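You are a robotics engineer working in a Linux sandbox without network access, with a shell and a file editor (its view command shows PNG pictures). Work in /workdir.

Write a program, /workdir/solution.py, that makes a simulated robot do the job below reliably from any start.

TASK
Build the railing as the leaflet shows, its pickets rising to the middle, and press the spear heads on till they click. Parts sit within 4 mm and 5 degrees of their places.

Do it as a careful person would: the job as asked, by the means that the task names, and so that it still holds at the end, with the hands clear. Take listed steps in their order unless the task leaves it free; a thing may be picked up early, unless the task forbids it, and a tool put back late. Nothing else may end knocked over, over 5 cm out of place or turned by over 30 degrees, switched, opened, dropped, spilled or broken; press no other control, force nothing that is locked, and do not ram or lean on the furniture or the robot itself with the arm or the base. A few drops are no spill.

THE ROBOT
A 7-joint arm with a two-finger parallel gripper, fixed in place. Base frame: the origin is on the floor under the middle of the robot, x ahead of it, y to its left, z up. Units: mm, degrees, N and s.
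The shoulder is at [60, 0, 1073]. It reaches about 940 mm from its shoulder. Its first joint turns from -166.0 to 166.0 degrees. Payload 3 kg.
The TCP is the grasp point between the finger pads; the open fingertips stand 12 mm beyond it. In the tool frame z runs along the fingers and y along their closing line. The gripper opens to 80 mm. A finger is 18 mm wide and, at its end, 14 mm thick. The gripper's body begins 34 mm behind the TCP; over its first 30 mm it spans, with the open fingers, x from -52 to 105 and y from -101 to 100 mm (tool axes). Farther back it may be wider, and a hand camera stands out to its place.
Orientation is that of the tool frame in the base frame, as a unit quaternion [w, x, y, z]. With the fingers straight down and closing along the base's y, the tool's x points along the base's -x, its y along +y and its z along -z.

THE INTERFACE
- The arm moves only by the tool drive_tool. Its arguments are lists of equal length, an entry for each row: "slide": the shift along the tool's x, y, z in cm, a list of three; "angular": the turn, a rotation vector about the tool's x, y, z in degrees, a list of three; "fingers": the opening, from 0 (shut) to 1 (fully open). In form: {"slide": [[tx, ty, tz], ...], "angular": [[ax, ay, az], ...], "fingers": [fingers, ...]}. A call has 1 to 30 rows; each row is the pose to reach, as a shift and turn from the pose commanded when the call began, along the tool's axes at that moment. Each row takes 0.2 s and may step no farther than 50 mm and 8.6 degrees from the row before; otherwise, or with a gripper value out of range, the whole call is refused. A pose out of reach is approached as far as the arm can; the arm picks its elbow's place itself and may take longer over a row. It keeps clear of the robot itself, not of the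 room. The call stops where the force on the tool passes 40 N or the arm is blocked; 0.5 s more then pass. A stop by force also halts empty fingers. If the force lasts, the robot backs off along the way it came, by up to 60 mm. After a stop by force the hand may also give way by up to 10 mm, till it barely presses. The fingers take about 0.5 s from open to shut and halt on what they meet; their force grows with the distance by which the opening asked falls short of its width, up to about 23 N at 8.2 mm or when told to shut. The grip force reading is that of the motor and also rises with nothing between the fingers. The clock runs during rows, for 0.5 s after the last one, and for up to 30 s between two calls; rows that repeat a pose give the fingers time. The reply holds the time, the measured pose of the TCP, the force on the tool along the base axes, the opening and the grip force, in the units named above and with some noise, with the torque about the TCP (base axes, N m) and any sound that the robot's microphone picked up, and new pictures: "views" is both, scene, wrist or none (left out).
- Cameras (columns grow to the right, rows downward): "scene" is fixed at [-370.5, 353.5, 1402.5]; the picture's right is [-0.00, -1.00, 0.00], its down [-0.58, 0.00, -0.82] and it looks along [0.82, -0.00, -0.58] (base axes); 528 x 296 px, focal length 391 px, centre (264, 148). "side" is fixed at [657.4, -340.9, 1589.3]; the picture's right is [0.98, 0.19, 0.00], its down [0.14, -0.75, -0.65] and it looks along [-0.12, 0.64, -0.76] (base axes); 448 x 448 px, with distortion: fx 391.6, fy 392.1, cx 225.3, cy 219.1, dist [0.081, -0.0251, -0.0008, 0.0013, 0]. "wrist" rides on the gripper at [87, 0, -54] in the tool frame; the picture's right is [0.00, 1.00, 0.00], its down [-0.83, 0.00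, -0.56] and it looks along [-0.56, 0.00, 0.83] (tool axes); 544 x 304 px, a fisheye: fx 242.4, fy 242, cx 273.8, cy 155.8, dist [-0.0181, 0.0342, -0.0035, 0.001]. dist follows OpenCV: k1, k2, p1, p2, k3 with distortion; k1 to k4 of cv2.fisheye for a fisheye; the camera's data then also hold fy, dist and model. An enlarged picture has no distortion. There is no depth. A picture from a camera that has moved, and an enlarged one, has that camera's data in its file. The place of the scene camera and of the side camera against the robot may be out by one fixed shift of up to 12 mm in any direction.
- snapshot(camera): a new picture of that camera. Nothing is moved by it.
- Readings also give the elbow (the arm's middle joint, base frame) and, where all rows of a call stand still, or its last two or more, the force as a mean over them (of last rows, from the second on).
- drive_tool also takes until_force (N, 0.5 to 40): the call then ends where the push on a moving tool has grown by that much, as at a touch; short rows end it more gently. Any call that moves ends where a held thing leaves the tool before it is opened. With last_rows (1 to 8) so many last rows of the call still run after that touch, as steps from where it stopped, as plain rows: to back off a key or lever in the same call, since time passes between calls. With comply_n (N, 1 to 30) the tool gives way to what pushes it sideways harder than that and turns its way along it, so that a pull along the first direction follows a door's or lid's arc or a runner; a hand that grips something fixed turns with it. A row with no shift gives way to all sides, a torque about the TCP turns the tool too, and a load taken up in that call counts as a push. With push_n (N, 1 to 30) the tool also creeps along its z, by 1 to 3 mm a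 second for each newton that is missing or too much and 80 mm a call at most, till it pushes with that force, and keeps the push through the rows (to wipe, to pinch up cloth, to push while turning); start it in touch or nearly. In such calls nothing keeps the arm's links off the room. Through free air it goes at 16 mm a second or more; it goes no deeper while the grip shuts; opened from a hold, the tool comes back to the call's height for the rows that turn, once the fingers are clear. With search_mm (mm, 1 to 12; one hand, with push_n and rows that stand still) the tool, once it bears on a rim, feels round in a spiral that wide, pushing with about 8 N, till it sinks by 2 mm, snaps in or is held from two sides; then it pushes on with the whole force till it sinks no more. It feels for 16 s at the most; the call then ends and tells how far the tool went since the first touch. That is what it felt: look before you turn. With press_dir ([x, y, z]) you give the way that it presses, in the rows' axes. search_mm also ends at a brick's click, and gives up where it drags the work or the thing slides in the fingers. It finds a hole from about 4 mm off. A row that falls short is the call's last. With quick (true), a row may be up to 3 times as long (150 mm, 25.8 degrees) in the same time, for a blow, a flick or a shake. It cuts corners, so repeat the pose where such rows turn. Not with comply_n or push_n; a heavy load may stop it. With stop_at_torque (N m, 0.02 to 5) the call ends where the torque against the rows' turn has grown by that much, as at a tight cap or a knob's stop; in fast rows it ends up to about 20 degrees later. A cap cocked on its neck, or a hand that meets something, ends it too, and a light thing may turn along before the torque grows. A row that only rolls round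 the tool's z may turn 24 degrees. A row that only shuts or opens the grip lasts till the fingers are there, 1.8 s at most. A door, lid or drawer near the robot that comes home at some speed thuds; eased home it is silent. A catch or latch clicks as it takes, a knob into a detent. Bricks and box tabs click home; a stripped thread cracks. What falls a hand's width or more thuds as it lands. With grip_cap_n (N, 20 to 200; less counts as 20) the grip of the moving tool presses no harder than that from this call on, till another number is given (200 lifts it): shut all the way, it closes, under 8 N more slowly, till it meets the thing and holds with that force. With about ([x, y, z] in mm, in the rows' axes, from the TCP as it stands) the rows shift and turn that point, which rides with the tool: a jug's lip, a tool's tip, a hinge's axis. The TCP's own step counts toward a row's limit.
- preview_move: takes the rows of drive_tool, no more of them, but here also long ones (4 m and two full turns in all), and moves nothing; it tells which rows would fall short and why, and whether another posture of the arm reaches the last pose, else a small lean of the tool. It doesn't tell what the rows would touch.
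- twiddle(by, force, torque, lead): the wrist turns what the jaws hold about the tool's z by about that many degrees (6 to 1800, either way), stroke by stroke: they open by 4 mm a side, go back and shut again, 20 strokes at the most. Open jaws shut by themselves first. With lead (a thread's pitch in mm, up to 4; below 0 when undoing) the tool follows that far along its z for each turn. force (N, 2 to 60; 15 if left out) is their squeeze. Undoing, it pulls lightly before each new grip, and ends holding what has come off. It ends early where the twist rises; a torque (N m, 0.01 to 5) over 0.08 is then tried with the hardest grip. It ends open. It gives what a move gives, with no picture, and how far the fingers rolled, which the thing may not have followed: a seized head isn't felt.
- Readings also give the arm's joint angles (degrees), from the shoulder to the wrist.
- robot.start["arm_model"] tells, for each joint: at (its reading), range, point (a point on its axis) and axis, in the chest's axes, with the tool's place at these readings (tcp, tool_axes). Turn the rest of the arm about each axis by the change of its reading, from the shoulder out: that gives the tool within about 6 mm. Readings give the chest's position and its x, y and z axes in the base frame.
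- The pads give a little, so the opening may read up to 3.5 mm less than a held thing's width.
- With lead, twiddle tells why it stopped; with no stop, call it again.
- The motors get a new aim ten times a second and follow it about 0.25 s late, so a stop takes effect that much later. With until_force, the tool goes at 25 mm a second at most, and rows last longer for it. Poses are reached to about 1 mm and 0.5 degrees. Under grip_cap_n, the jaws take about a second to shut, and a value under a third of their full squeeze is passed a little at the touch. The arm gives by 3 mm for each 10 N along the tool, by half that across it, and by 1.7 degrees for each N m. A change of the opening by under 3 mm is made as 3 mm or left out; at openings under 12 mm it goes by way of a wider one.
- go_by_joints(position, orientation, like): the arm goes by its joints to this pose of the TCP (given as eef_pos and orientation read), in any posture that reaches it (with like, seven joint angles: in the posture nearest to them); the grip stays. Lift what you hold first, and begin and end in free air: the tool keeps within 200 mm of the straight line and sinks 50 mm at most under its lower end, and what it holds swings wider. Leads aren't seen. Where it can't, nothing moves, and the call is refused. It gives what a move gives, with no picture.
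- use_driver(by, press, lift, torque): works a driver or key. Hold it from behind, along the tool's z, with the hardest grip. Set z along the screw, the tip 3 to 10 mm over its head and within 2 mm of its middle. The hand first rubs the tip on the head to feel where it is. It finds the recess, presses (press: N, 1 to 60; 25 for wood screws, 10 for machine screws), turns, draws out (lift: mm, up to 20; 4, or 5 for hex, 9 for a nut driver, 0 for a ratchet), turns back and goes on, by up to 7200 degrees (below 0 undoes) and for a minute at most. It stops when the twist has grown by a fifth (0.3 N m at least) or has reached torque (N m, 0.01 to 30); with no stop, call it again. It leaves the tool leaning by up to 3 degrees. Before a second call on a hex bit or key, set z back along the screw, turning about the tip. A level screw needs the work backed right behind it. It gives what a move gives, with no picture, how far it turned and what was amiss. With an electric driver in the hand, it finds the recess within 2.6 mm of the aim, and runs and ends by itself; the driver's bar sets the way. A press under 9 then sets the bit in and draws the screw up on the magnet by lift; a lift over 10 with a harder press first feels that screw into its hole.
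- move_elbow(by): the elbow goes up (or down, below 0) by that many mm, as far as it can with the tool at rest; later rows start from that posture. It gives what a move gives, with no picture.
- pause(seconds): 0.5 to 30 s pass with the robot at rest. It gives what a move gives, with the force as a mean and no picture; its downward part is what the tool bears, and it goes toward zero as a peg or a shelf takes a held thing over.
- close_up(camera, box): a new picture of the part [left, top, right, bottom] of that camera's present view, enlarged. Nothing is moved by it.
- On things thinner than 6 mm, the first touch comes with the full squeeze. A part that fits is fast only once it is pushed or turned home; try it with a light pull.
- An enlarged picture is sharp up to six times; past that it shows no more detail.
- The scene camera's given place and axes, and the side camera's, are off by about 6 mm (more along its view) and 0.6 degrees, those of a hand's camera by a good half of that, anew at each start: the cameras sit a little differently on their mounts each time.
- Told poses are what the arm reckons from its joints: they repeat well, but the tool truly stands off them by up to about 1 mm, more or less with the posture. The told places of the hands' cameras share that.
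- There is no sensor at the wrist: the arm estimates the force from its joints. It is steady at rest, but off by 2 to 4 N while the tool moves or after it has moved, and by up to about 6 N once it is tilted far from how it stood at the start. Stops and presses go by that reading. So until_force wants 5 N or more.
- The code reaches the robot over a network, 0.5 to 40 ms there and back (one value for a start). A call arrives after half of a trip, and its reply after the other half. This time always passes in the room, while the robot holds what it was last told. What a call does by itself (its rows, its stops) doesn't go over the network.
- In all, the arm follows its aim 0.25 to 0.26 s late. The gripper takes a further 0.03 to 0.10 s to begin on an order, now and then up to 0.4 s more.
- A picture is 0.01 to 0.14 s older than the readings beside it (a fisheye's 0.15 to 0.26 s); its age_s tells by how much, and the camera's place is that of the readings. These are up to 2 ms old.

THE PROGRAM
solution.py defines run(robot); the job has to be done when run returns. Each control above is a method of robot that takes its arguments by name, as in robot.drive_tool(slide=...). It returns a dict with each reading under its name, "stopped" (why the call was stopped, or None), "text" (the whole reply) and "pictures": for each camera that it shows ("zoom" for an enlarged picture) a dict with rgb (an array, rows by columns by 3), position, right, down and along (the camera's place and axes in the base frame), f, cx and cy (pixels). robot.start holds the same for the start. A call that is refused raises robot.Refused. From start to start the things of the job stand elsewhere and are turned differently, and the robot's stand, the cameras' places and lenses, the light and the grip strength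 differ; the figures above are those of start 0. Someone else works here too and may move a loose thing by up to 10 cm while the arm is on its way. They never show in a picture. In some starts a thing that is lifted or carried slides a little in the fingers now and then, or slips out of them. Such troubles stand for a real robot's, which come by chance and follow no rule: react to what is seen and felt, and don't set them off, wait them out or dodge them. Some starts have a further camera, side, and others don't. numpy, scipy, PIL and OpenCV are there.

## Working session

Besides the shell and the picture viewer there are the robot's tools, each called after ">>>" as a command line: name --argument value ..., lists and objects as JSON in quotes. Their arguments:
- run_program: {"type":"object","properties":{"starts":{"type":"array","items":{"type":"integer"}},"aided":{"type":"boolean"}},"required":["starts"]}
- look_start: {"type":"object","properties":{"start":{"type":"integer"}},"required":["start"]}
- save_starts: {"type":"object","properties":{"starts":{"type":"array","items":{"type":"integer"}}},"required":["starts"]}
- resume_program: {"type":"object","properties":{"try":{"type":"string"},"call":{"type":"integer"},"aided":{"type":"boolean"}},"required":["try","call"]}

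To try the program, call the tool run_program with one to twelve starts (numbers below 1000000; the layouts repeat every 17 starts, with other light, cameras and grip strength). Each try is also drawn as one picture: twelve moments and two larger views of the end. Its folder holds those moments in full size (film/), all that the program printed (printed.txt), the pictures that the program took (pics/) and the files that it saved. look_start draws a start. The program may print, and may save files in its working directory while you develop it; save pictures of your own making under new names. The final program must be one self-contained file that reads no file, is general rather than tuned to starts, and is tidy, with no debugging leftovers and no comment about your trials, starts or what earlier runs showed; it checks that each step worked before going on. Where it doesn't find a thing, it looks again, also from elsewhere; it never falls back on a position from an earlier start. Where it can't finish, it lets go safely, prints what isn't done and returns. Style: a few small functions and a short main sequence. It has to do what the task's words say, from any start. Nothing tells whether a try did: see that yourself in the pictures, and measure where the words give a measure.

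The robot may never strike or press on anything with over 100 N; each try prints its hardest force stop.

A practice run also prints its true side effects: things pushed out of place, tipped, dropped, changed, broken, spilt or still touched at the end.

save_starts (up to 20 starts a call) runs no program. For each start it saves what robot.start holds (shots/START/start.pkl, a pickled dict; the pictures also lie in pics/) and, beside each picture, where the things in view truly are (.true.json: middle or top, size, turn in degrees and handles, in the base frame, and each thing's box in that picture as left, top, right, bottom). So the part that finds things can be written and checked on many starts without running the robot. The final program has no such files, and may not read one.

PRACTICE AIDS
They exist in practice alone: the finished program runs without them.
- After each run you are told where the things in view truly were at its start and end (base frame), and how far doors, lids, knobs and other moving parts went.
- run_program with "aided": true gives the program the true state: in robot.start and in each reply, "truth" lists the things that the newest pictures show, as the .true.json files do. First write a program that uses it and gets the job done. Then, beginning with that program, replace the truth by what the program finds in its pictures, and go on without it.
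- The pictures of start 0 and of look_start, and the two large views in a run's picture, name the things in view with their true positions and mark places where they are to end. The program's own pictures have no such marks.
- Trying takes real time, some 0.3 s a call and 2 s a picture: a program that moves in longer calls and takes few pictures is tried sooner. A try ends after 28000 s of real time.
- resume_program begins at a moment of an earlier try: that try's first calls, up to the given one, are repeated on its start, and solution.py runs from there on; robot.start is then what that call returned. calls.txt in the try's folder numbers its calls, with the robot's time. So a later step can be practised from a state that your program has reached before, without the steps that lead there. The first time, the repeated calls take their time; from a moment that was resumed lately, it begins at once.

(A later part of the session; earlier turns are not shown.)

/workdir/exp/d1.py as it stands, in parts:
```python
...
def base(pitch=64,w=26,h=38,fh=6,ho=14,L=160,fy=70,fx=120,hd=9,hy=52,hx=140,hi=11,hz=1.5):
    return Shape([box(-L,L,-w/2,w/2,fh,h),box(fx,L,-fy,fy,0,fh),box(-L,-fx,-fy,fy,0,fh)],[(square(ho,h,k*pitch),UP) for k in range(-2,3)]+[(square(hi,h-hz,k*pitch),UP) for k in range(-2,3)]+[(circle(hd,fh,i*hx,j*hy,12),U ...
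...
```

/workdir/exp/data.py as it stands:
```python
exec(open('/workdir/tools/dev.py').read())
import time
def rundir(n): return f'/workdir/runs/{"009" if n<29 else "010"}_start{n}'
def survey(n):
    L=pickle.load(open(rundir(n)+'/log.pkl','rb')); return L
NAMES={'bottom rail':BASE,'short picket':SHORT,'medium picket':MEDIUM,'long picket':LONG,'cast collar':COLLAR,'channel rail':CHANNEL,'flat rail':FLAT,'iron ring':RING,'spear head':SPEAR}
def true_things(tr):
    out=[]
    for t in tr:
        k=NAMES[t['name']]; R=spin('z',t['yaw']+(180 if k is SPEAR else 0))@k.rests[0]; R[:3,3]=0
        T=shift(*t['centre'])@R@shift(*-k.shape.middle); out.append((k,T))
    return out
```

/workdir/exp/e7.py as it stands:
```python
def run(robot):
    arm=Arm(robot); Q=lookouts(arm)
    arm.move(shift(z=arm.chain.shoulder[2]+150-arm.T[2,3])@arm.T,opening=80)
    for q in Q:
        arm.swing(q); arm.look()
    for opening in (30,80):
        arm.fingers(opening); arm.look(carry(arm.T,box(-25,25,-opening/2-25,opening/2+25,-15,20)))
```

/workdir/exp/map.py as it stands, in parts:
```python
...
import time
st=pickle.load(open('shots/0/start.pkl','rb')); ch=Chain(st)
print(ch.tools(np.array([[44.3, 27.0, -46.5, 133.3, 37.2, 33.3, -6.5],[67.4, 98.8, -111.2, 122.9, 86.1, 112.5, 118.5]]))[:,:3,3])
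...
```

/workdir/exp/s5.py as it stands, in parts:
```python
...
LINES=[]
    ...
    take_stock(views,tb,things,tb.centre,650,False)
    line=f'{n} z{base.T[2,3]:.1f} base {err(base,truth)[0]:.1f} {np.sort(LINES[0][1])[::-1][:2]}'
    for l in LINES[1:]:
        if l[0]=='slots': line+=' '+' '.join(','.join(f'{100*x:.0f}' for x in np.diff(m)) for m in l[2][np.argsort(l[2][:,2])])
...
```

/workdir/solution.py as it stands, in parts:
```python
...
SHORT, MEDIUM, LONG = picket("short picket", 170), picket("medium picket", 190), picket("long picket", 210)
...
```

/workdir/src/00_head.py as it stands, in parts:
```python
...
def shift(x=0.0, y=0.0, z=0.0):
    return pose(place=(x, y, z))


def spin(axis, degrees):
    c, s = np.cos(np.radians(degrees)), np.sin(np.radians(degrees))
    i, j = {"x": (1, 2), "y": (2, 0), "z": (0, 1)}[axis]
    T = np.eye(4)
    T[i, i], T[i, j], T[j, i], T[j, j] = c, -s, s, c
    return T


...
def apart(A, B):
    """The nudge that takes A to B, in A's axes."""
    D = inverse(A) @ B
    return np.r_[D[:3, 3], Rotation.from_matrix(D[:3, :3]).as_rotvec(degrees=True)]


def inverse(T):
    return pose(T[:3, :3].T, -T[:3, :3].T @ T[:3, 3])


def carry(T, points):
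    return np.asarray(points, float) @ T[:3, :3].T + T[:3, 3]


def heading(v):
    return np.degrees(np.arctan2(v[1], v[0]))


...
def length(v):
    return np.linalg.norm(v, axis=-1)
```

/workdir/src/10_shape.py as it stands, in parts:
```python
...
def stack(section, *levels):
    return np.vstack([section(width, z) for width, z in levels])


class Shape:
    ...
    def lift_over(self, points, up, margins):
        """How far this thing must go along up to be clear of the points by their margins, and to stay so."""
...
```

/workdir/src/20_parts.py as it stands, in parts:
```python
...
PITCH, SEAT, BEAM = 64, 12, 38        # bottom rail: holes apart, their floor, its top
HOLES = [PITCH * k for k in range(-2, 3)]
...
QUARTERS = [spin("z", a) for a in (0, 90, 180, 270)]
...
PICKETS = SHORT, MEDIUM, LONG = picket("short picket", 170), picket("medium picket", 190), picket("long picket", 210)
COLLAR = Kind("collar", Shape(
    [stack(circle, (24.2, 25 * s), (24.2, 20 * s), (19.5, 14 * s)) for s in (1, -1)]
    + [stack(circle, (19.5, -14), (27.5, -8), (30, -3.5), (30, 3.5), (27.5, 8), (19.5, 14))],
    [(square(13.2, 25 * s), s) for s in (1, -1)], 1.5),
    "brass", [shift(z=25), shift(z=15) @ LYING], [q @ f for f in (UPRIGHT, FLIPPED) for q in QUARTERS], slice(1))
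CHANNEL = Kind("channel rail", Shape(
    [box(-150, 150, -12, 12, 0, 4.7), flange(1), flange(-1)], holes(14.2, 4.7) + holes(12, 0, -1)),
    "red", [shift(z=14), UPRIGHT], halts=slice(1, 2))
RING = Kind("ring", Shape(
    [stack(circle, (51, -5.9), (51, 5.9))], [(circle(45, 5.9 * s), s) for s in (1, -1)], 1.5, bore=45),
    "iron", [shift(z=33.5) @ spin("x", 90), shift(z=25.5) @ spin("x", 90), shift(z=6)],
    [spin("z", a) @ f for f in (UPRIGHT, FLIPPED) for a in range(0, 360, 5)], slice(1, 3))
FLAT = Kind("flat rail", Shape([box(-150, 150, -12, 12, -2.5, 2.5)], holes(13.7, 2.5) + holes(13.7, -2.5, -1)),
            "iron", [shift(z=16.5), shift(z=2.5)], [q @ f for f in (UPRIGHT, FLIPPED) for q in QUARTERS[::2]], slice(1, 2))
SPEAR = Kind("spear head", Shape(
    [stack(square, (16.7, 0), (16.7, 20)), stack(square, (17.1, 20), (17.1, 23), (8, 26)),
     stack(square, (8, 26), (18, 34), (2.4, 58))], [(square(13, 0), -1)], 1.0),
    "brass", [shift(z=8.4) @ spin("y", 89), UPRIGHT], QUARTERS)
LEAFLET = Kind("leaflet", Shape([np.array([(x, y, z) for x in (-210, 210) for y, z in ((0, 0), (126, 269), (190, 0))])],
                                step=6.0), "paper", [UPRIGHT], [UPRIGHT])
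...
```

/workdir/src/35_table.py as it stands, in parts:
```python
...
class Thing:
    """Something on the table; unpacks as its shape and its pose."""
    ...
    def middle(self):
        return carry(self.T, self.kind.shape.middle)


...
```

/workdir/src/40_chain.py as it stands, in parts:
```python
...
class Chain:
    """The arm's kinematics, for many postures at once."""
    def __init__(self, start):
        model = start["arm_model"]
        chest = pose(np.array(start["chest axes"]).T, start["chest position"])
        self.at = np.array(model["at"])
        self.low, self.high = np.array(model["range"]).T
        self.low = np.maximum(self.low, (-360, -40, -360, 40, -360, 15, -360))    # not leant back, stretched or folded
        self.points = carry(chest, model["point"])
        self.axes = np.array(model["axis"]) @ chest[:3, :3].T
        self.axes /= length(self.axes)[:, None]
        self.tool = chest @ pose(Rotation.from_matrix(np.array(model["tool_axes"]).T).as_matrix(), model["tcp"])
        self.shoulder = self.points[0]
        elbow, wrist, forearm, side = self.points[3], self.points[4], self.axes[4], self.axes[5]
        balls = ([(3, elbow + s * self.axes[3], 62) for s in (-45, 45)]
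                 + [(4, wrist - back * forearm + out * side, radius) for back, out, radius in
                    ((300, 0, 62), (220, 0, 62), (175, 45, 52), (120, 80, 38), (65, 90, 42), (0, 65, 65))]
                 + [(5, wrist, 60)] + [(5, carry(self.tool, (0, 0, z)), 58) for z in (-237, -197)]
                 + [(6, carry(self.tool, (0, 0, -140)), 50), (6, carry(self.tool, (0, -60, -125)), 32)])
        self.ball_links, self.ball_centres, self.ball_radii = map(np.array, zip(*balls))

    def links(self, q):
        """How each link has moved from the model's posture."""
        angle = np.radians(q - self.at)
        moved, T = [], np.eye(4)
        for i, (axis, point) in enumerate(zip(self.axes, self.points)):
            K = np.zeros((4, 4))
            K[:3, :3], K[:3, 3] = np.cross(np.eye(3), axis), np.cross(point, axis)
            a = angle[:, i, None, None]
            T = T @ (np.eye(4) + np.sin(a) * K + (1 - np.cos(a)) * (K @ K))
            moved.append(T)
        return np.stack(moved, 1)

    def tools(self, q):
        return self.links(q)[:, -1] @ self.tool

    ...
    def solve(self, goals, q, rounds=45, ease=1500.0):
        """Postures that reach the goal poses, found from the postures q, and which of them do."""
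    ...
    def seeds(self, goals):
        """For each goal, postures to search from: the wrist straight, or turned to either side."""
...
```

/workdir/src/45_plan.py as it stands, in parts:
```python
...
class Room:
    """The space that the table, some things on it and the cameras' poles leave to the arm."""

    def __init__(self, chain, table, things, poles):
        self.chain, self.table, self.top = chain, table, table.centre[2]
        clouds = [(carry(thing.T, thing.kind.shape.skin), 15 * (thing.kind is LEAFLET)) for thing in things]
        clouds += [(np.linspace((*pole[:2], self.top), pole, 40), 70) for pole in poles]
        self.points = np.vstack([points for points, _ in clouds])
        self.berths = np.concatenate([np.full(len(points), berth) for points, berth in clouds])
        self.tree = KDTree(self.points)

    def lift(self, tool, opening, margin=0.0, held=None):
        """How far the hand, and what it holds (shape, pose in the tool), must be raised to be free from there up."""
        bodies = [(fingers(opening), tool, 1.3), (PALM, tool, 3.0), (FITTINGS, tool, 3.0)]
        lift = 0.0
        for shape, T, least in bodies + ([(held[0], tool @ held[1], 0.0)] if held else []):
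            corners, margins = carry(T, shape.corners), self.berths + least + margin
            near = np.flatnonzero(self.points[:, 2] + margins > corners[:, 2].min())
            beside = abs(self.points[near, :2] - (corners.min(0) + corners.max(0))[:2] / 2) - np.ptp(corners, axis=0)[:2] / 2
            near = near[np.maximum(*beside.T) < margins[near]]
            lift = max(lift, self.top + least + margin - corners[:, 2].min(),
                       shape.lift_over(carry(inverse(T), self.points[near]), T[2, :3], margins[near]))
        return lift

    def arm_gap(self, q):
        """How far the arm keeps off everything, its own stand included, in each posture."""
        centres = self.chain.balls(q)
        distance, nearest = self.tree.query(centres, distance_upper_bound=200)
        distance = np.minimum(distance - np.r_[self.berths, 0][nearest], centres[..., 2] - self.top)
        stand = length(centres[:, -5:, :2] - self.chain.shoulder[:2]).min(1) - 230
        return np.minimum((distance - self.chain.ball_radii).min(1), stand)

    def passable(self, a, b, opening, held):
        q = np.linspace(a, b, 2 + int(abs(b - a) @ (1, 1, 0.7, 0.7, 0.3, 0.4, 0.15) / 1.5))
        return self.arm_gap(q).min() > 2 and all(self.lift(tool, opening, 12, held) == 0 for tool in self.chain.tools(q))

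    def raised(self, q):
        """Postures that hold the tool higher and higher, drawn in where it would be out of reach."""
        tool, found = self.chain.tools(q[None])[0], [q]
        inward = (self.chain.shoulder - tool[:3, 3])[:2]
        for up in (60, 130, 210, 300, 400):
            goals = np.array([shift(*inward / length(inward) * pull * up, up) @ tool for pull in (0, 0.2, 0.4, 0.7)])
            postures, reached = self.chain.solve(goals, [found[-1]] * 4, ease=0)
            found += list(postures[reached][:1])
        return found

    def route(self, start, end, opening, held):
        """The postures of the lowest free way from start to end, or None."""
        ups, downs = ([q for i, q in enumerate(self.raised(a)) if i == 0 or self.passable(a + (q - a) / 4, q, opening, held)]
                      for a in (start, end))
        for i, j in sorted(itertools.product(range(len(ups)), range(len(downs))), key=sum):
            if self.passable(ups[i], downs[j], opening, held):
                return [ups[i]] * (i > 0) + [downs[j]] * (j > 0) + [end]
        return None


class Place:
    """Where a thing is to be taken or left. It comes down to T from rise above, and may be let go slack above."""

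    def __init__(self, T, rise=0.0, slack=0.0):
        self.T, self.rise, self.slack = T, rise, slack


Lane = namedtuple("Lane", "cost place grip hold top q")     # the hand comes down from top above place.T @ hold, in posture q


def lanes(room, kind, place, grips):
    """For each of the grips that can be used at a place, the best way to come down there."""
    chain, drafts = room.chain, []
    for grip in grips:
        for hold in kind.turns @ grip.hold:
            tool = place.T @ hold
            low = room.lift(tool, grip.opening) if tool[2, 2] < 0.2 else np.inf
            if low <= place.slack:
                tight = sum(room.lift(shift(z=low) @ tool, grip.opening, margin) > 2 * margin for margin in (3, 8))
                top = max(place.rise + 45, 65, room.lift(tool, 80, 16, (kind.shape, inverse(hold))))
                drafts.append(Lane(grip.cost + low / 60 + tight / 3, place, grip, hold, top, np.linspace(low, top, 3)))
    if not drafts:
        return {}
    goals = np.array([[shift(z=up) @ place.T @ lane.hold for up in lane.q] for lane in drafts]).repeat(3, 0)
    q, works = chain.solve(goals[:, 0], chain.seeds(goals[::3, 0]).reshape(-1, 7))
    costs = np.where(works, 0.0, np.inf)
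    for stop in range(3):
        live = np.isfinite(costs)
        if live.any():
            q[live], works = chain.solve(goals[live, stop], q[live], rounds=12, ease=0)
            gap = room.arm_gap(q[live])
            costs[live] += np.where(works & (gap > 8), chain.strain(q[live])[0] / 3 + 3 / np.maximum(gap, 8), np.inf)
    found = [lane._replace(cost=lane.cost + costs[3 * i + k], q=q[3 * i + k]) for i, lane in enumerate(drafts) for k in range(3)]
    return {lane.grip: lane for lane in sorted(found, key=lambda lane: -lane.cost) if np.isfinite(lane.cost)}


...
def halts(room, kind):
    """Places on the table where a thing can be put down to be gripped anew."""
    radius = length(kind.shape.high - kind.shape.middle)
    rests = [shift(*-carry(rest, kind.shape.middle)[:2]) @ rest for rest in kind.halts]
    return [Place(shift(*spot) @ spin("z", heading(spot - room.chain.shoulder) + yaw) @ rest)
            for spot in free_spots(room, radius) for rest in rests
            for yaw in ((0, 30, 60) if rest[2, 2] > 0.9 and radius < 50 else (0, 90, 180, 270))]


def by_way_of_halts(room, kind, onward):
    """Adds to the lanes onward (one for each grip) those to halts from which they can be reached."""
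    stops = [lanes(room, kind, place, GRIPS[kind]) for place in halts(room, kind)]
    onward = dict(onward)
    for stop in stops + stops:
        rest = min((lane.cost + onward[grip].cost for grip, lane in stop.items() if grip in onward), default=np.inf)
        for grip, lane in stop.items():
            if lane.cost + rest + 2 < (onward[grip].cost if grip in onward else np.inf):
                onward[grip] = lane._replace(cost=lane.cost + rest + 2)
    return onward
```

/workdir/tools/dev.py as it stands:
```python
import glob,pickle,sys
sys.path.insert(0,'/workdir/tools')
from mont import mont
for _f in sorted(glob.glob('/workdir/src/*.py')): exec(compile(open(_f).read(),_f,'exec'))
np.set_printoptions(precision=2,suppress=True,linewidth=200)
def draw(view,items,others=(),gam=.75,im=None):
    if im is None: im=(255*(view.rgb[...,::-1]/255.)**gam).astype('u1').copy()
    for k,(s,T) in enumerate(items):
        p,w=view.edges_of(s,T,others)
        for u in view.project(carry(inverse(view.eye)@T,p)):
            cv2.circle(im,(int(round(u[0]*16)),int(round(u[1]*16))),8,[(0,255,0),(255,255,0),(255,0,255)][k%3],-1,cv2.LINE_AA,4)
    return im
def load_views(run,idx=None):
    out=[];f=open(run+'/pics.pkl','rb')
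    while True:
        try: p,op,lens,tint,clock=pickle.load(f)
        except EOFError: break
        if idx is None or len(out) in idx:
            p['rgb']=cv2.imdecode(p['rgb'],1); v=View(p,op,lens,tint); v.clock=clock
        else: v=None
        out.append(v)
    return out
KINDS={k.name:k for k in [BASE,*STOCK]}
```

```bash
cd /workdir; export OMP_NUM_THREADS=1 OPENBLAS_NUM_THREADS=1
(python exp/s5.py "[36,37,38,39,40,41,45]" > tmp/o1.txt 2>&1 &)
python - <<'E'
p='src/45_plan.py'; s=open(p).read()
s=s.replace('''    """The space that the table, some things on it and the cameras' poles leave to the arm."""

    def __init__(self, chain, table, things, poles):
        self.chain, self.table, self.top = chain, table, table.centre[2]
        clouds = [(carry(thing.T, thing.kind.shape.skin), 15 * (thing.kind is LEAFLET)) for thing in things]
        clouds += [(np.linspace((*pole[:2], self.top), pole, 40), 70) for pole in poles]
''','''    """The space that the table, some things on it, the wall behind it and the cameras' poles leave to the arm."""

    def __init__(self, chain, table, things, poles):
        self.chain, self.table, self.top = chain, table, table.centre[2]
        clouds = [(carry(T, shape.skin), 15 * (shape is LEAFLET.shape)) for shape, T in things]
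        clouds += [(np.linspace((*pole[:2], self.top), pole, 40), 70) for pole in poles]
        sides = [table.T @ turn @ shift(table.half[k % 2] + 50) for k, turn in enumerate(QUARTERS)]
        back = max(sides, key=lambda side: side[:3, 0] @ (table.centre - chain.shoulder))
        clouds += [(carry(back, np.mgrid[:1, -700:700:30, :700:30].reshape(3, -1).T), 15)]
''')
s=s.replace('''class Place:
    """Where a thing is to be taken or left. It comes down to T from rise above, and may be let go slack above."""

    def __init__(self, T, rise=0.0, slack=0.0):
        self.T, self.rise, self.slack = T, rise, slack

''','''class Place:
    """Where a thing is taken or left: on the table, or on the bottom rail and then in its axes.

    The thing comes down to it from rise above, and may be let go slack above it.
    """

    def __init__(self, kind, T, rise=0.0, slack=2.0, base=None):
        self.kind, self.own, self.rise, self.slack, self.base = kind, T, rise, slack, base

    @property
    def T(self):
        return self.base.T @ self.own if self.base else self.own

''')
s=s.replace('''def lanes(room, kind, place, grips):
    """For each of the grips that can be used at a place, the best way to come down there."""
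    chain, drafts = room.chain, []''','''def lanes(room, place, grips):
    """For each of the grips that can be used at a place, the best way to come down there."""
    chain, kind, drafts = room.chain, place.kind, []''')
s=s.replace("return [Place(shift(*spot) @","return [Place(kind, shift(*spot) @")
s=s.replace('''def by_way_of_halts(room, kind, onward):''','''def by_way_of_halts(room, kind, grips, onward):''')
s=s.replace("stops = [lanes(room, kind, place, GRIPS[kind]) for place in halts(room, kind)]","stops = [lanes(room, place, grips) for place in halts(room, kind)]")
open(p,'w').write(s)
E
cat > src/27_design.py <<'E'
E
rm src/27_design.py
cat >> src/45_plan.py <<'E'
def design(base):
    """The leaflet's steps after the bottom rail, each as the places of its parts."""
    row = [(kind, x, SEAT + kind.shape.high[2]) for kind, x in zip((SHORT, MEDIUM, LONG, MEDIUM, SHORT), HOLES)]
    highest = SEAT + LONG.shape.high[2]
    channel = BEAM + 50        # its underside, on the collars
    ring = channel + 4.7 + 25.5
    flat = ring + 25.5 + 2.5
    return [[Place(kind, shift(x, 0, SEAT), BEAM - SEAT, 2, base) for kind, x, _ in row],
            [Place(COLLAR, shift(x, 0, BEAM + 25), top - BEAM, top - BEAM - 45, base) for _, x, top in row[::2]],
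            [Place(CHANNEL, shift(z=channel), highest - channel, 100, base)],
            [Place(RING, shift(x + PITCH / 2, 0, ring) @ spin("x", 90), max(top, next_top) - ring + 12, 35, base)
             for (_, x, top), (_, _, next_top) in zip(row, row[1:])],
            [Place(FLAT, shift(z=flat), highest - flat + 2.5, 45, base)],
            [Place(SPEAR, shift(x, 0, top - 19), 19, 0, base) for _, x, top in row]]


E
cat > exp/p1.py <<'E'
exec(open('/workdir/exp/data.py').read())
def log(*a): pass
class Tb(Table):
    def __init__(s,T,half,centre): s.T,s.half,s.centre=T,half,centre
def scene(n):
    inv,*tb=pickle.load(open(f'/workdir/tmp/inv{n}.pkl','rb')); st=pickle.load(open(f'/workdir/shots/{n}/start.pkl','rb'))
    things=[Thing(KINDS[k],T) for k,T in inv]
    return Chain(st),Tb(*tb),things,[p['position'] for k,p in st['pictures'].items() if k!='wrist']
def desc(l,room):
    tool=l.place.T@l.hold; low=room.lift(tool,l.grip.opening)
    return f"t{np.degrees(np.arccos(-tool[2,2]))*(-1 if tool[2,0]>0 else 1):.0f} c{l.cost:.1f} lo{low:.0f}"
if __name__=='__main__':
  for n in eval(sys.argv[1]):
    chain,tb,things,poles=scene(n); base=things[0]; t0=time.time()
    R=lambda *w: Room(chain,tb,[t for t in things if t not in w],poles)
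    q=chain.at; print('== layout',n)
    for step in design(base):
        line=''
        for place in sorted(step,key=lambda p:-length(p.T[:2,3]-chain.shoulder[:2])):
            kind=place.kind; puts=lanes(R(),place,GRIPS[kind]); loose=[t for t in things if t.kind is kind and not t.place]
            picks={t:lanes(R(t),Place(kind,t.T,30*(kind in PICKETS)),list(puts)) for t in loose}
            plans=[(l.cost+puts[g].cost,t,l,puts[g]) for t in loose for g,l in picks[t].items()]
            if not plans:
                picks={t:lanes(R(t),Place(kind,t.T,30*(kind in PICKETS)),GRIPS[kind]) for t in loose}
                on=by_way_of_halts(R(),kind,GRIPS[kind],puts)
                plans=[(l.cost+on[g].cost,t,l,on[g]) for t in loose for g,l in picks[t].items() if g in on]
                line+=f' [NO DIRECT puts {len(puts)} picks {[len(p) for p in picks.values()]} r {[round(length(t.middle[:2]-chain.shoulder[:2])) for t in loose]} detours {len(plans)}]'
            if not plans: loose[0].T=place.T; loose[0].place=place; continue
            c,t,a,b=min(plans,key=lambda e:e[0])
            w1=R().route(q,a.q,80,None); w2=R(t).route(a.q,b.q,round(a.grip.width),(kind.shape,inverse(a.hold)))
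            line+=f' |{desc(a,R(t))} > {desc(b,R(t))}'+('' if w1 else ' NOWAY1')+('' if w2 else ' NOWAY2'); q=b.q
            t.T=place.T; t.place=place
        print(kind.name[-6:],line,flush=True)
    print(round(time.time()-t0),'s')
E
ls shots; python exp/p1.py "[0]"
```

```text
0
1
10
1002
11
12
13
14
15
16
17
18
19
2
3
4
5
50011
6
7
8
9
== layout 0
picket  |t0 c0.2 lo0 > t0 c0.2 lo0 |t-10 c0.1 lo0 > t-10 c0.2 lo0 |t20 c0.4 lo1 > t20 c0.2 lo0 |t-0 c0.1 lo0 > t0 c0.2 lo0 |t0 c0.1 lo0 > t0 c0.2 lo0
collar  |t-53 c0.4 lo0 > t-53 c1.1 lo23 |t-53 c0.4 lo0 > t-53 c1.1 lo23 |t-20 c0.5 lo0 > t-20 c2.1 lo106
l rail  [NO DIRECT puts 4 picks [0] r [402] detours 0]
ring  |t-50 c0.1 lo0 > t10 c0.3 lo9 |t-40 c0.1 lo0 > t10 c0.7 lo29 |t-50 c0.1 lo0 > t-10 c0.4 lo9 |t-45 c0.1 lo0 > t-10 c0.7 lo29
t rail  [NO DIRECT puts 4 picks [0] r [346] detours 0]
r head  |t-29 c0.1 lo0 > t60 c0.1 lo0 |t-44 c0.2 lo0 > t45 c0.3 lo0 |t-1 c0.3 lo0 > t-90 c0.1 lo0 |t-44 c0.5 lo0 > t45 c0.2 lo0 |t-39 c1.0 lo0 > t50 c0.2 lo0
102 s
```

```bash
cd /workdir; export OMP_NUM_THREADS=1 OPENBLAS_NUM_THREADS=1; cat > exp/p2.py <<'E'
exec(open('/workdir/exp/p1.py').read().split("if __name__")[0])
chain,tb,things,poles=scene(0); print(poles,tb.centre,tb.half,chain.low,chain.high)
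for kind in (CHANNEL,FLAT):
    t=[t for t in things if t.kind is kind][0]; print(t.T[:3,3],heading(t.T[:3,0]))
    for o in things:
        if o is not t:
            l=Room(chain,tb,[o],[]).lift(t.T@GRIPS[kind][0].hold,38)
            if l>0: print(o.kind.name,l,apart(t.T,o.T))
    room=Room(chain,tb,[o for o in things if o is not t],poles)
    print([room.lift(t.T@g.hold,g.opening) for g in GRIPS[kind]])
    goals=np.array([t.T@S@GRIPS[kind][0].hold for S in kind.turns[:4]]).repeat(3,0)
    q,ok=chain.solve(goals,chain.seeds(goals[::3]).reshape(-1,7)); print(np.c_[q.round(),ok,room.arm_gap(q)])
E
python exp/p2.py
```

```text
[array([-370.5,  353.5, 1402.5]), array([ 657.4, -340.9, 1589.3])] [470.75 380.64 739.61] [346.48 639.93] [-164.  -40. -164.   40. -164.   15. -209.] [164.  99. 164. 174. 164. 179. 119.]
[347.32 280.93 753.63] 133.36486746327205
[0.0, 0.0, 0.0, 0.0]
[[  44.     19.      0.    153.     -0.     16.    -89.      0.     83.84]
 [  75.     22.    -22.    150.     43.     16.   -121.      0.     92.55]
 [  14.     22.     22.    150.    -43.     16.    -57.      0.     92.83]
 [  50.     19.     -4.    153.      9.     16.     84.      0.     84.68]
 [  76.     23.    -22.    150.     44.     16.     59.      0.     96.06]
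 [ -34.     52.     63.    145.    -85.     45.   -208.      0.     98.82]]
[307.12 242.1  756.25] 133.3792568645401
trestle 0.6572559278308705 [  0.2  -27.38 -16.64  -0.01   0.01   0.03]
[np.float64(0.6572559278308705), np.float64(1.733441255286667), np.float64(1.507453304802044), 0.0]
[[  45.     15.     -0.    163.      0.     16.    -89.      0.     28.21]
 [  89.     22.    -29.    156.     66.     16.   -138.      0.     65.95]
 [  -0.     22.     30.    156.    -66.     16.    -40.      0.     65.94]
 [  51.     15.     -3.    162.     16.     16.     80.      0.     30.65]
 [  89.     22.    -30.    156.     66.     16.     42.      0.     51.97]
 [ -31.     38.     56.    154.    -85.     31.   -208.      0.     56.21]
 [  71.     98.    -10.     83.    -64.    169.   -183.      0.   -261.46]
 [  16.     98.     11.     83.     63.    168.      3.      0.   -260.25]
 [ 130.     98.    -34.    101.    -41.    124.    118.      0.   -213.89]
 [  73.     98.    -11.     83.    -63.    168.     -5.      0.   -260.37]
 [  15.     98.     12.     83.     63.    167.   -177.      0.   -259.86]
 [  73.     98.    -11.     83.    -63.    168.     -5.      0.   -260.34]]
```

```bash
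cd /workdir; export OMP_NUM_THREADS=1 OPENBLAS_NUM_THREADS=1; python - <<'E'
import pickle
print(pickle.load(open('shots/0/start.pkl','rb'))['arm_model']['range'])
p='src/40_chain.py'; s=open(p).read()
s=s.replace("self.low = np.maximum(self.low, (-360, -40, -360, 40, -360, 15, -360))    # not leant back, stretched or folded","self.low[[1, 3]] = -40, 40        # neither leant back nor stretched out")
open(p,'w').write(s)
E
cat tmp/o1.txt; cat > exp/p3.py <<'E'
import cProfile,pstats,sys
sys.argv=['x','[0]']
cProfile.run("exec(open('/workdir/exp/p1.py').read())",'/workdir/tmp/prof')
pstats.Stats('/workdir/tmp/prof').sort_stats('cumtime').print_stats(22)
E
python exp/p3.py | cut -c1-170
```

```text
[[-164.0, 164.0], [-99.0, 99.0], [-164.0, 164.0], [6.0, 174.0], [-164.0, 164.0], [-33.0, 179.0], [-209.0, 119.0]]
36 z738.4 base 1.7 [0.79] |let 76/57 |pid 89/0 -24,-23 -20,-20 43,-24 41,-6 15,38 |chl 62/0 |fll 83/0 |rig 80/0 |rid 84/0 |tre 65/0 |cor 82/0 |spd 70/53 [('collar', 2.0, 25.0)] 8 37
Traceback (most recent call last):
  File "/workdir/exp/s5.py", line 25, in <module>
    c=STOCK[KINDS[l[1]]]; s=np.r_[np.sort(l[3])[::-1],np.zeros(6)]; line+=f' |{l[1][:2]}{l[1][-1]}{"" if l[2]==c else "!!%d"%l[2]} {100*s[c-1]:.0f}/{100*s[c]:.0f}'
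            ~~~~~^^^^^^
TypeError: unhashable type: 'list'
== layout 0
picket  |t0 c0.1 lo0 > t0 c0.1 lo0 |t-0 c0.1 lo0 > t0 c0.1 lo0 |t20 c0.3 lo1 > t20 c0.2 lo0 |t-0 c0.1 lo0 > t0 c0.1 lo0 |t0 c0.0 lo0 > t0 c0.1 lo0
collar  |t-0 c0.2 lo0 > t0 c1.3 lo67 |t-53 c0.4 lo0 > t-53 c1.1 lo23 |t0 c0.4 lo0 > t0 c2.0 lo107
l rail  |t0 c0.4 lo0 > t0 c1.7 lo92
ring  |t15 c0.1 lo0 > t10 c0.3 lo9 |t25 c0.1 lo0 > t10 c0.6 lo29 |t40 c0.1 lo0 > t-10 c0.3 lo9 |t30 c0.1 lo0 > t-10 c0.6 lo29
t rail  |t-8 c0.7 lo2 > t-8 c0.8 lo39
r head  |t-19 c0.1 lo0 > t70 c0.1 lo0 |t-44 c0.1 lo0 > t45 c0.3 lo0 |t-1 c0.1 lo0 > t-90 c0.1 lo0 |t-44 c0.3 lo0 > t45 c0.2 lo0 |t-39 c0.3 lo0 > t50 c0.2 lo0
153 s
Sun Dec 27 15:42:10 2026    /workdir/tmp/prof

         40653467 function calls (40638551 primitive calls) in 154.959 seconds

   Ordered by: cumulative time
   List reduced from 2282 to 22 due to restriction <22>

   ncalls  tottime  percall  cumtime  percall filename:lineno(function)
    397/1    0.011    0.000  154.976  154.976 {built-in method builtins.exec}
        1    0.000    0.000  154.976  154.976 <string>:1(<module>)
       38    0.002    0.000   86.523    2.277 /workdir/src/45_plan.py:52(route)
      616    8.376    0.014   77.858    0.126 /workdir/src/40_chain.py:51(solve)
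      114    0.006    0.000   70.996    0.623 /workdir/src/45_plan.py:54(<genexpr>)
       59    0.305    0.005   65.404    1.109 /workdir/src/45_plan.py:79(lanes)
    25810   31.397    0.001   59.458    0.002 /workdir/src/45_plan.py:17(lift)
       76    0.050    0.001   53.730    0.707 /workdir/src/45_plan.py:42(raised)
    23365   10.793    0.000   52.565    0.002 /workdir/src/40_chain.py:25(links)
      538    0.023    0.000   32.783    0.061 /workdir/src/45_plan.py:38(passable)
      733    0.014    0.000   24.741    0.034 {built-in method builtins.all}
    14264    0.067    0.000   24.727    0.002 /workdir/src/45_plan.py:40(<genexpr>)
    86695    9.720    0.000   13.006    0.000 /workdir/src/10_shape.py:63(lift_over)
      715    0.073    0.000   11.668    0.016 /workdir/src/45_plan.py:30(arm_gap)
     2438    0.034    0.000   11.321    0.005 {built-in method builtins.sum}
     7314    0.064    0.000   11.287    0.002 /workdir/src/45_plan.py:87(<genexpr>)
  1245415    7.422    0.000    7.422    0.000 {method 'reduce' of 'numpy.ufunc' objects}
```

```bash
cd /workdir; export OMP_NUM_THREADS=1 OPENBLAS_NUM_THREADS=1; python - <<'E'
p='exp/s5.py'; s=open(p).read()
s=s.replace("{np.sort(LINES[0][1])[::-1][:2]}'","{np.array([l[1][0] for l in LINES if l[0]==\"rail\"])}'").replace("for l in LINES[1:]:","for l in [l for l in LINES if l[0]!='rail']:")
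open(p,'w').write(s)
p='src/40_chain.py'; s=open(p).read()
s=s.replace('''        self.tool = chest @''','''        self.twists = np.zeros((7, 4, 4))
        self.twists[:, :3, :3] = np.cross(np.eye(3), self.axes[:, None])
        self.twists[:, :3, 3] = np.cross(self.points, self.axes)
        self.tool = chest @''')
s=s.replace('''        angle = np.radians(q - self.at)
        moved, T = [], np.eye(4)
        for i, (axis, point) in enumerate(zip(self.axes, self.points)):
            K = np.zeros((4, 4))
            K[:3, :3], K[:3, 3] = np.cross(np.eye(3), axis), np.cross(point, axis)
            a = angle[:, i, None, None]
            T = T @ (np.eye(4) + np.sin(a) * K + (1 - np.cos(a)) * (K @ K))
            moved.append(T)
        return np.stack(moved, 1)
''','''        angles = np.radians(q - self.at)[..., None, None]
        turns = np.eye(4) + np.sin(angles) * self.twists + (1 - np.cos(angles)) * (self.twists @ self.twists)
        return np.stack(list(itertools.accumulate(turns.swapaxes(0, 1), np.matmul)), 1)
''')
open(p,'w').write(s)
p='src/45_plan.py'; s=open(p).read()
old=s[s.index("        lift = 0.0\n        for shape, T, least in bodies"):s.index("    def arm_gap")]
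new='''        around = np.flatnonzero(np.hypot(self.points[:, 0] - tool[0, 3], self.points[:, 1] - tool[1, 3]) < 260)
        points, berths, lift = self.points[around], self.berths[around] + margin, 0.0
        for shape, T, least in bodies + ([(held[0], tool @ held[1], 0.0)] if held else []):
            corners, (x, y, z) = carry(T, shape.corners), points.T
            (x0, y0, z0), (x1, y1, _) = corners.min(0), corners.max(0)
            near = np.max([x0 - x, x - x1, y0 - y, y - y1, z0 - z], 0) < berths + least
            lift = max(lift, self.top + least + margin - z0)
            if near.any():
                lift = max(lift, shape.lift_over(carry(inverse(T), points[near]), T[2, :3], berths[near] + least))
        return lift

'''
s=s.replace(old,new)
old=s[s.index("        tool, found = self.chain.tools(q[None])[0], [q]"):s.index("    def route")]
new='''        tool = self.chain.tools(q[None])[0]
        inward = (self.chain.shoulder - tool[:3, 3])[:2]
        goals = np.array([shift(*inward / length(inward) * pull * up, up) @ tool
                          for up in (60, 130, 210, 300, 400) for pull in (0, 0.2, 0.4, 0.7)])
        postures, reached = self.chain.solve(goals, [q] * 20, rounds=20, ease=0)
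        return [q] + [row[works.argmax()] for row, works in zip(postures.reshape(5, 4, 7), reached.reshape(5, 4)) if works.any()]

'''
s=s.replace(old,new)
old=s[s.index("        ups, downs = ([q for"):s.index("        return None\n\n\nclass Place")]
new='''        columns = self.raised(start), self.raised(end)

        @cache
        def free(side, i):
            foot, q = columns[side][0], columns[side][i]
            return i == 0 or self.passable(foot + (q - foot) / 4, q, opening, held)

        for i, j in sorted(np.ndindex(*map(len, columns)), key=sum):
            if free(0, i) and free(1, j) and self.passable(columns[0][i], columns[1][j], opening, held):
                return [columns[0][i]] * (i > 0) + [columns[1][j]] * (j > 0) + [end]
'''
s=s.replace(old,new)
open(p,'w').write(s)
E
(python exp/s5.py "[37,38,39,40,41,45]" > tmp/o1.txt 2>&1 &) ; python exp/p3.py | cut -c1-170 | head -36
```

```text
== layout 0
picket  |t0 c0.1 lo0 > t0 c0.1 lo0 |t-0 c0.1 lo0 > t0 c0.1 lo0 |t20 c0.3 lo1 > t20 c0.2 lo0 |t-0 c0.1 lo0 > t0 c0.1 lo0 |t0 c0.0 lo0 > t0 c0.1 lo0
collar  |t-0 c0.2 lo0 > t0 c1.3 lo67 |t-53 c0.4 lo0 > t-53 c1.1 lo23 |t0 c0.4 lo0 > t0 c2.0 lo107
l rail  |t0 c0.4 lo0 > t0 c1.7 lo92
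ring  |t15 c0.1 lo0 > t10 c0.3 lo9 |t25 c0.1 lo0 > t10 c0.6 lo29 |t40 c0.1 lo0 > t-10 c0.3 lo9 |t30 c0.1 lo0 > t-10 c0.6 lo29
t rail  |t-8 c0.7 lo2 > t-8 c0.8 lo39
r head  |t-19 c0.1 lo0 > t70 c0.1 lo0 |t-44 c0.1 lo0 > t45 c0.3 lo0 |t-1 c0.1 lo0 > t-90 c0.1 lo0 |t-44 c0.3 lo0 > t45 c0.2 lo0 |t-39 c0.3 lo0 > t50 c0.2 lo0
59 s
Sun Dec 27 15:43:28 2026    /workdir/tmp/prof

         4980263 function calls (4965351 primitive calls) in 60.243 seconds

   Ordered by: cumulative time
   List reduced from 2289 to 22 due to restriction <22>

   ncalls  tottime  percall  cumtime  percall filename:lineno(function)
    397/1    0.010    0.000   60.258   60.258 {built-in method builtins.exec}
        1    0.000    0.000   60.258   60.258 <string>:1(<module>)
       59    0.273    0.005   41.605    0.705 /workdir/src/45_plan.py:84(lanes)
    19175   20.156    0.001   34.300    0.002 /workdir/src/45_plan.py:17(lift)
       38    0.003    0.000   15.983    0.421 /workdir/src/45_plan.py:52(route)
      312    3.605    0.012   14.848    0.048 /workdir/src/40_chain.py:48(solve)
      253    0.010    0.000   13.901    0.055 /workdir/src/45_plan.py:39(passable)
      449    0.007    0.000   10.665    0.024 {built-in method builtins.all}
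     7345    0.036    0.000   10.659    0.001 /workdir/src/45_plan.py:41(<genexpr>)
     2438    0.024    0.000    8.777    0.004 {built-in method builtins.sum}
     7314    0.070    0.000    8.752    0.001 /workdir/src/45_plan.py:92(<genexpr>)
      430    0.044    0.000    7.362    0.017 /workdir/src/45_plan.py:31(arm_gap)
   481043    5.802    0.000    5.802    0.000 {method 'reduce' of 'numpy.ufunc' objects}
    26287    3.888    0.000    4.952    0.000 /workdir/src/10_shape.py:63(lift_over)
    19327    4.495    0.000    4.495    0.000 {built-in method numpy._core._multiarray_umath.c_einsum}
     7216    1.796    0.000    2.223    0.000 /workdir/src/40_chain.py:28(links)
```

```bash
cd /workdir; export OMP_NUM_THREADS=1 OPENBLAS_NUM_THREADS=1; sleep 200; cat tmp/o1.txt; (python exp/p1.py "range(1,9)" > tmp/p1.txt 2>&1 &) ; (python exp/p1.py "range(9,17)" > tmp/p2.txt 2>&1 &); sleep 370
```

```text
37 z739.3 base 1.7 [0.34 0.73] |let 55/44 |pid 84/0 -19,-28 -10,-11 31,-28 32,-10 8,23 |chl 51/43 |fll 71/0 |rig 74/0 |rid 64/39 |tre 55/33 |cor 72/27 |spd 66/47 [] 10 44
38 z739.2 base 1.5 [0.41 0.79] |let 72/62 |pid 87/0 -7,-11 34,-12 -10,-3 35,-13 3,31 |chl 61/0 |fll 89/0 |rig 77/0 |rid 77/44 |tre 59/59 |cor 81/0 |spd 66/56 [] 7 29
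39 z739.0 base 1.6 [0.8] |let 66/62 |pid 91/0 -7,-9 -7,-7 30,-11 4,22 26,17 |chl 62/0 |fll 85/0 |rig 79/0 |rid 66/0 |tre 66/0 |cor 82/0 |spd 68/48 [] 9 37
40 z740.3 base 1.2 [0.75] |let 48/47 |pid 92/0 -27,-35 -31,-24 37,-30 38,-21 4,35 |chl 60/0 |fll 84/0 |rig 76/0 |rid 81/28 |tre 63/0 |cor 78/0 |spd 54/49 [] 7 29
41 z739.2 base 1.2 [0.37 0.78] |let 44/43 |pid 87/0 -12,-5 -4,-11 38,-6 39,-13 8,36 |chl 62/0 |fll 85/0 |rig 80/0 |rid 75/0 |tre 65/0 |cor 76/0 |spd 66/49 [] 7 24
45 z739.6 base 1.4 [0.8] |let 73/54 |pid 90/0 -19,-18 -5,-13 34,-23 38,-12 9,35 |chl 64/0 |fll 86/0 |rig 76/0 |rid 60/0 |tre 67/0 |cor 82/39 |spd 51/51 [('collar', 1.0, 23.0)] 5 30
```

```bash
cd /workdir; sleep 200; cat tmp/p1.txt tmp/p2.txt | sed 's/ lo0//g; s/ c0\.[0-4]//g; s/t-0\b/t0/g'
```

```text
== layout 1
picket  |t0 > t0 |t0 > t0 |t20 > t20 |t-20 > t-20 |t-10 > t-10
collar  |t0 > t0 c1.3 lo67 |t0 > t0 c1.3 lo67 [NO DIRECT puts 48 picks [0] r [868] detours 0]
l rail  |t0 > t0 c1.7 lo92
ring  |t5 > t10 lo9 |t-15 > t10 c0.6 lo29 |t-5 c0.5 > t-10 lo9 |t-25 c0.6 > t-10 c0.6 lo29
t rail  |t0 lo1 > t0 c0.8 lo39
r head  |t-44 > t45 |t-44 > t45 |t9 > t-80 |t-44 > t45 |t-34 > t55 c0.5
48 s
== layout 2
picket  |t20 lo1 > t20 c0.8 |t10 > t10 |t10 > t10 |t0 > t0 |t0 > t0
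collar  |t-35 > t-35 c2.8 lo91 |t20 > t20 c2.1 lo106 |t-53 c0.7 > t-53 c1.1 lo23
l rail  [NO DIRECT puts 4 picks [0] r [527] detours 0]
ring  |t-15 > t-20 c0.8 lo33 |t-15 > t0 c1.0 lo35 |t-20 > t10 c0.6 lo29 |t-35 > t10 lo9
t rail  |t0 c0.6 > t0 c0.8 lo39
r head  [NO DIRECT puts 1 picks [12, 4, 1, 9, 12] r [583, 676, 730, 533, 518] detours 38] |t29 c0.7 > t-60 c4.5 [NO DIRECT puts 5 picks [4, 1, 12, 12] r [676, 730, 533, 518] detours 29] |t29 c0.8 > t-60 c3.8 |t-34 > t55 |t1 > t90 |t-19 c0.6 > t70
42 s
== layout 3
picket  |t0 > t0 |t0 > t0 |t-10 > t-10 |t0 > t0 |t0 > t0
collar  |t0 > t0 c1.3 lo67 |t0 > t0 c2.0 lo107 |t-20 c0.5 > t-20 c1.4 lo66
l rail  |t8 c0.9 > t8 c1.7 lo92
ring  |t-5 > t-10 lo9 |t-15 > t-10 c0.6 lo29 |t0 > t10 c0.6 lo29 |t15 > t10 lo9
t rail  |t0 lo1 > t0 c0.8 lo39
r head  |t9 > t-80 |t-1 > t-90 c0.9 [NO DIRECT puts 15 picks [0, 0, 0] r [743, 786, 711] detours 0] [NO DIRECT puts 19 picks [0, 0] r [786, 711] detours 0] [NO DIRECT puts 13 picks [0] r [711] detours 0]
58 s
== layout 4
picket  |t0 > t0 |t0 > t0 |t0 > t0 |t0 > t0 |t0 > t0
collar  |t0 > t0 c1.3 lo67 |t0 > t0 c2.0 lo107 |t0 > t0 c1.3 lo67
l rail  |t0 > t0 c1.7 lo92
ring  |t0 > t-10 lo9 |t-15 > t-10 c0.6 lo29 |t-5 > t10 c0.6 lo29 |t-25 > t10 lo9
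t rail  |t0 lo1 > t0 c0.8 lo39
r head  |t9 > t-80 |t-1 > t-90 c0.9 |t-39 c0.5 > t50 c0.6 [NO DIRECT puts 19 picks [0, 0] r [782, 702] detours 0] [NO DIRECT puts 13 picks [0] r [702] detours 0]
49 s
== layout 5
picket  |t0 > t0 |t0 > t0 |t-10 > t-10 |t0 > t0 |t0 > t0
collar  |t0 > t0 c1.3 lo67 |t0 > t0 c2.0 lo107 [NO DIRECT puts 48 picks [0] r [893] detours 0]
l rail  |t0 > t0 c1.7 lo92
ring  |t0 > t10 lo9 |t10 > t10 c0.6 lo29 [NO DIRECT puts 1 picks [0, 0] r [800, 806] detours 0] [NO DIRECT puts 1 picks [0] r [806] detours 0]
t rail  |t0 lo1 > t0 c0.8 lo39
r head  |t-44 > t45 |t-44 > t45 |t-44 > t45 |t-39 > t50 |t-1 > t-90
78 s
== layout 6
picket  |t20 lo1 > t20 |t10 > t10 |t-40 c1.2 > t-40 NOWAY2 |t20 > t20 |t30 > t30
collar  |t20 > t20 c1.6 lo66 |t0 > t0 c2.0 lo107 |t-53 > t-53 c1.1 lo23
l rail  |t0 > t0 c1.7 lo92
ring  |t0 > t-15 c0.7 lo32 |t-15 > t0 c0.8 lo35 |t-5 > t10 c0.6 lo29 |t5 > t10 lo9
t rail  |t0 lo1 > t0 c0.8 lo39
r head  [NO DIRECT puts 1 picks [12, 12, 3, 12, 0] r [661, 476, 699, 575, 687] detours 39] |t29 c0.8 lo2 > t-60 c3.9 |t-44 > t45 c1.0 |t9 > t-80 |t-19 > t70 |t-1 > t-90
39 s
== layout 7
picket  |t0 > t0 |t0 > t0 |t20 lo1 > t20 |t20 > t20 |t0 > t0
collar  |t0 > t0 c1.3 lo67 |t0 > t0 c1.3 lo67 |t0 > t0 c2.0 lo107
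l rail  |t0 > t0 c1.7 lo92
ring  |t-5 > t10 lo9 |t20 > t10 c0.6 lo29 |t-15 > t-10 lo9 |t-5 > t-10 c0.6 lo29
t rail  |t-8 c0.6 lo2 > t-8 c0.8 lo39
r head  |t-34 > t55 |t-44 > t45 |t9 > t-80 |t-44 > t45 [NO DIRECT puts 14 picks [4] r [521] detours 4] |t1 > t1 c2.6
75 s
== layout 8
picket  |t20 c0.5 lo1 > t20 |t10 > t10 |t-40 c0.6 > t-40 |t30 > t30 |t-40 > t-40
collar  |t0 > t0 c1.3 lo67 |t0 > t0 c2.0 lo107 |t-53 c0.5 > t-53 c1.1 lo23
l rail  |t0 > t0 c1.7 lo92
ring  |t20 > t-10 lo9 |t30 > t-10 c0.6 lo29 |t-25 > t10 c0.6 lo29 |t-35 > t10 lo9
t rail  |t0 lo1 > t0 c0.8 lo39
r head  |t9 > t-80 |t-44 > t45 |t-44 > t45 |t-34 > t55 |t-29 > t60
50 s
== layout 9
picket  |t0 > t0 |t0 > t0 |t30 > t30 |t10 > t10 |t20 > t20
collar  |t0 > t0 c1.3 lo67 |t0 > t0 c2.0 lo107 |t-53 c0.6 > t-53 c1.1 lo23
l rail  |t0 c0.7 > t0 c1.7 lo92
ring  |t-30 > t-10 lo9 |t-20 > t-10 c0.6 lo29 |t-40 > t10 c0.6 lo29 |t-35 > t10 lo9
t rail  |t0 lo1 > t0 c0.8 lo39
r head  |t9 > t-80 |t-44 > t45 |t9 c0.5 > t-80 c0.8 |t-19 c1.8 lo2 > t70 c0.8 |t-1 > t-90
40 s
== layout 10
picket  |t10 > t10 |t-90 c1.8 > t-90 c2.0 |t10 > t10 |t30 > t30 |t20 > t20
collar  |t0 > t0 c1.3 lo67 |t0 > t0 c1.3 lo67 |t0 > t0 c2.0 lo107
l rail  |t0 > t0 c1.7 lo92
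ring  |t0 > t10 lo9 |t15 > t-10 lo9 |t10 > t10 c0.6 lo29 |t25 > t-10 c0.6 lo29
t rail  |t0 lo1 > t0 c0.8 lo39
r head  |t-44 > t45 |t9 > t-80 |t-34 > t55 [NO DIRECT puts 14 picks [0, 0] r [821, 776] detours 0] [NO DIRECT puts 14 picks [0] r [776] detours 0]
50 s
== layout 11
picket  |t-90 c1.9 > t-90 c2.4 |t20 > t20 |t10 > t10 |t0 > t0 |t0 > t0
collar  [NO DIRECT puts 0 picks [48, 30, 48] r [639, 833, 589] detours 0] |t-20 > t-20 c2.1 lo106 |t20 c0.5 > t20 c1.4 lo66
l rail  |t8 > t8 c1.7 lo92
ring  |t-25 > t-20 c1.2 lo33 [NO DIRECT puts 0 picks [1, 1, 0] r [796, 814, 847] detours 0] |t-35 c0.5 > t10 c0.6 lo29 [NO DIRECT puts 1 picks [0] r [847] detours 0]
t rail  |t8 lo2 > t8 c0.9 lo39
r head  [NO DIRECT puts 0 picks [12, 12, 12, 2, 5] r [633, 774, 572, 797, 756] detours 0] [NO DIRECT puts 3 picks [12, 12, 2, 5] r [774, 572, 797, 756] detours 31] |t29 c0.7 > t-60 c3.9 |t-44 > t45 |t-1 > t-90 |t1 c0.7 > t90
66 s
== layout 12
picket  |t0 > t0 |t-10 c1.0 lo1 > t-10 |t0 > t0 |t0 > t0 |t-20 > t-20
collar  |t0 > t0 c1.3 lo67 |t0 > t0 c1.3 lo67 [NO DIRECT puts 48 picks [0] r [884] detours 0]
l rail  |t0 > t0 c1.7 lo92
ring  |t-10 > t-10 lo9 |t25 > t10 lo9 |t0 c1.0 > t-10 c0.6 lo29 [NO DIRECT puts 1 picks [0] r [749] detours 0]
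t rail  |t0 lo1 > t0 c0.8 lo39
r head  |t-44 > t45 |t-34 > t55 |t-39 > t50 [NO DIRECT puts 14 picks [5, 0] r [733, 824] detours 5] |t1 > t1 c2.4 [NO DIRECT puts 15 picks [0] r [824] detours 0]
61 s
== layout 13
picket  |t20 lo1 > t20 |t10 > t10 |t30 > t30 |t10 > t10 |t20 > t20
collar  |t20 > t20 c1.6 lo66 |t-53 > t-53 c1.8 lo63 |t0 > t0 c1.3 lo67
l rail  |t0 > t0 c1.7 lo92
ring  |t5 > t-15 c0.8 lo32 |t0 > t0 c0.9 lo35 |t-10 > t10 c0.6 lo29 |t-5 > t10 lo9
t rail  |t0 c0.5 lo1 > t0 c0.8 lo39
r head  [NO DIRECT puts 1 picks [5, 7, 8, 12, 11] r [777, 617, 682, 515, 715] detours 43] |t29 c0.8 > t-60 c4.1 |t9 > t-80 |t-1 > t-90 |t-1 > t-90 |t-44 c0.9 > t45
59 s
== layout 14
picket  |t20 lo1 > t20 c0.5 |t10 > t10 |t0 > t0 |t0 > t0 |t0 > t0
collar  |t20 > t20 c1.7 lo66 |t0 > t0 c2.0 lo107 |t-53 c0.7 > t-53 c1.1 lo23
l rail  |t0 > t0 c1.7 lo92
ring  |t5 > t-20 c0.8 lo33 |t20 > t0 c0.8 lo35 |t5 > t10 c0.6 lo29 |t15 > t10 lo9
t rail  |t0 lo1 > t0 c0.8 lo39
r head  [NO DIRECT puts 1 picks [0, 12, 11, 12, 0] r [677, 656, 343, 359, 737] detours 35] |t29 c0.7 > t-60 c4.0 |t-44 > t45 |t-44 > t45 [NO DIRECT puts 19 picks [0, 0] r [677, 737] detours 0] [NO DIRECT puts 19 picks [0] r [737] detours 0]
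50 s
== layout 15
picket  |t0 > t0 |t-10 c0.6 lo1 > t-10 |t0 > t0 |t0 > t0 |t0 > t0
collar  |t0 > t0 c1.3 lo67 |t-53 c1.1 > t-53 c1.1 lo23 |t-35 c1.1 > t-35 c2.1 lo102
l rail  |t0 > t0 c1.7 lo92
ring  |t5 > t-10 lo9 |t20 > t10 lo9 |t-5 > t-10 c0.6 lo29 [NO DIRECT puts 1 picks [0] r [732] detours 0]
t rail  |t-8 c0.5 lo2 > t-8 c0.8 lo39
r head  |t9 > t-80 |t-34 > t55 |t-44 > t45 |t-44 > t45 [NO DIRECT puts 13 picks [5] r [517] detours 5] |t1 > t1 c2.6
63 s
== layout 16
picket  |t0 > t0 |t0 > t0 |t10 > t10 |t10 > t10 |t10 > t10
collar  |t0 > t0 c1.3 lo67 |t0 > t0 c2.0 lo107 |t-35 c1.0 > t-35 c1.4 lo62
l rail  |t0 > t0 c1.7 lo92
ring  |t-10 > t-10 lo9 |t-5 > t-10 c0.6 lo29 [NO DIRECT puts 1 picks [0, 0] r [732, 705] detours 0] [NO DIRECT puts 1 picks [0] r [705] detours 0]
t rail  |t0 lo1 > t0 c0.8 lo39
r head  |t9 > t-80 |t-1 > t-90 |t-44 > t45 |t-34 c0.6 > t55 |t1 > t90
53 s
```

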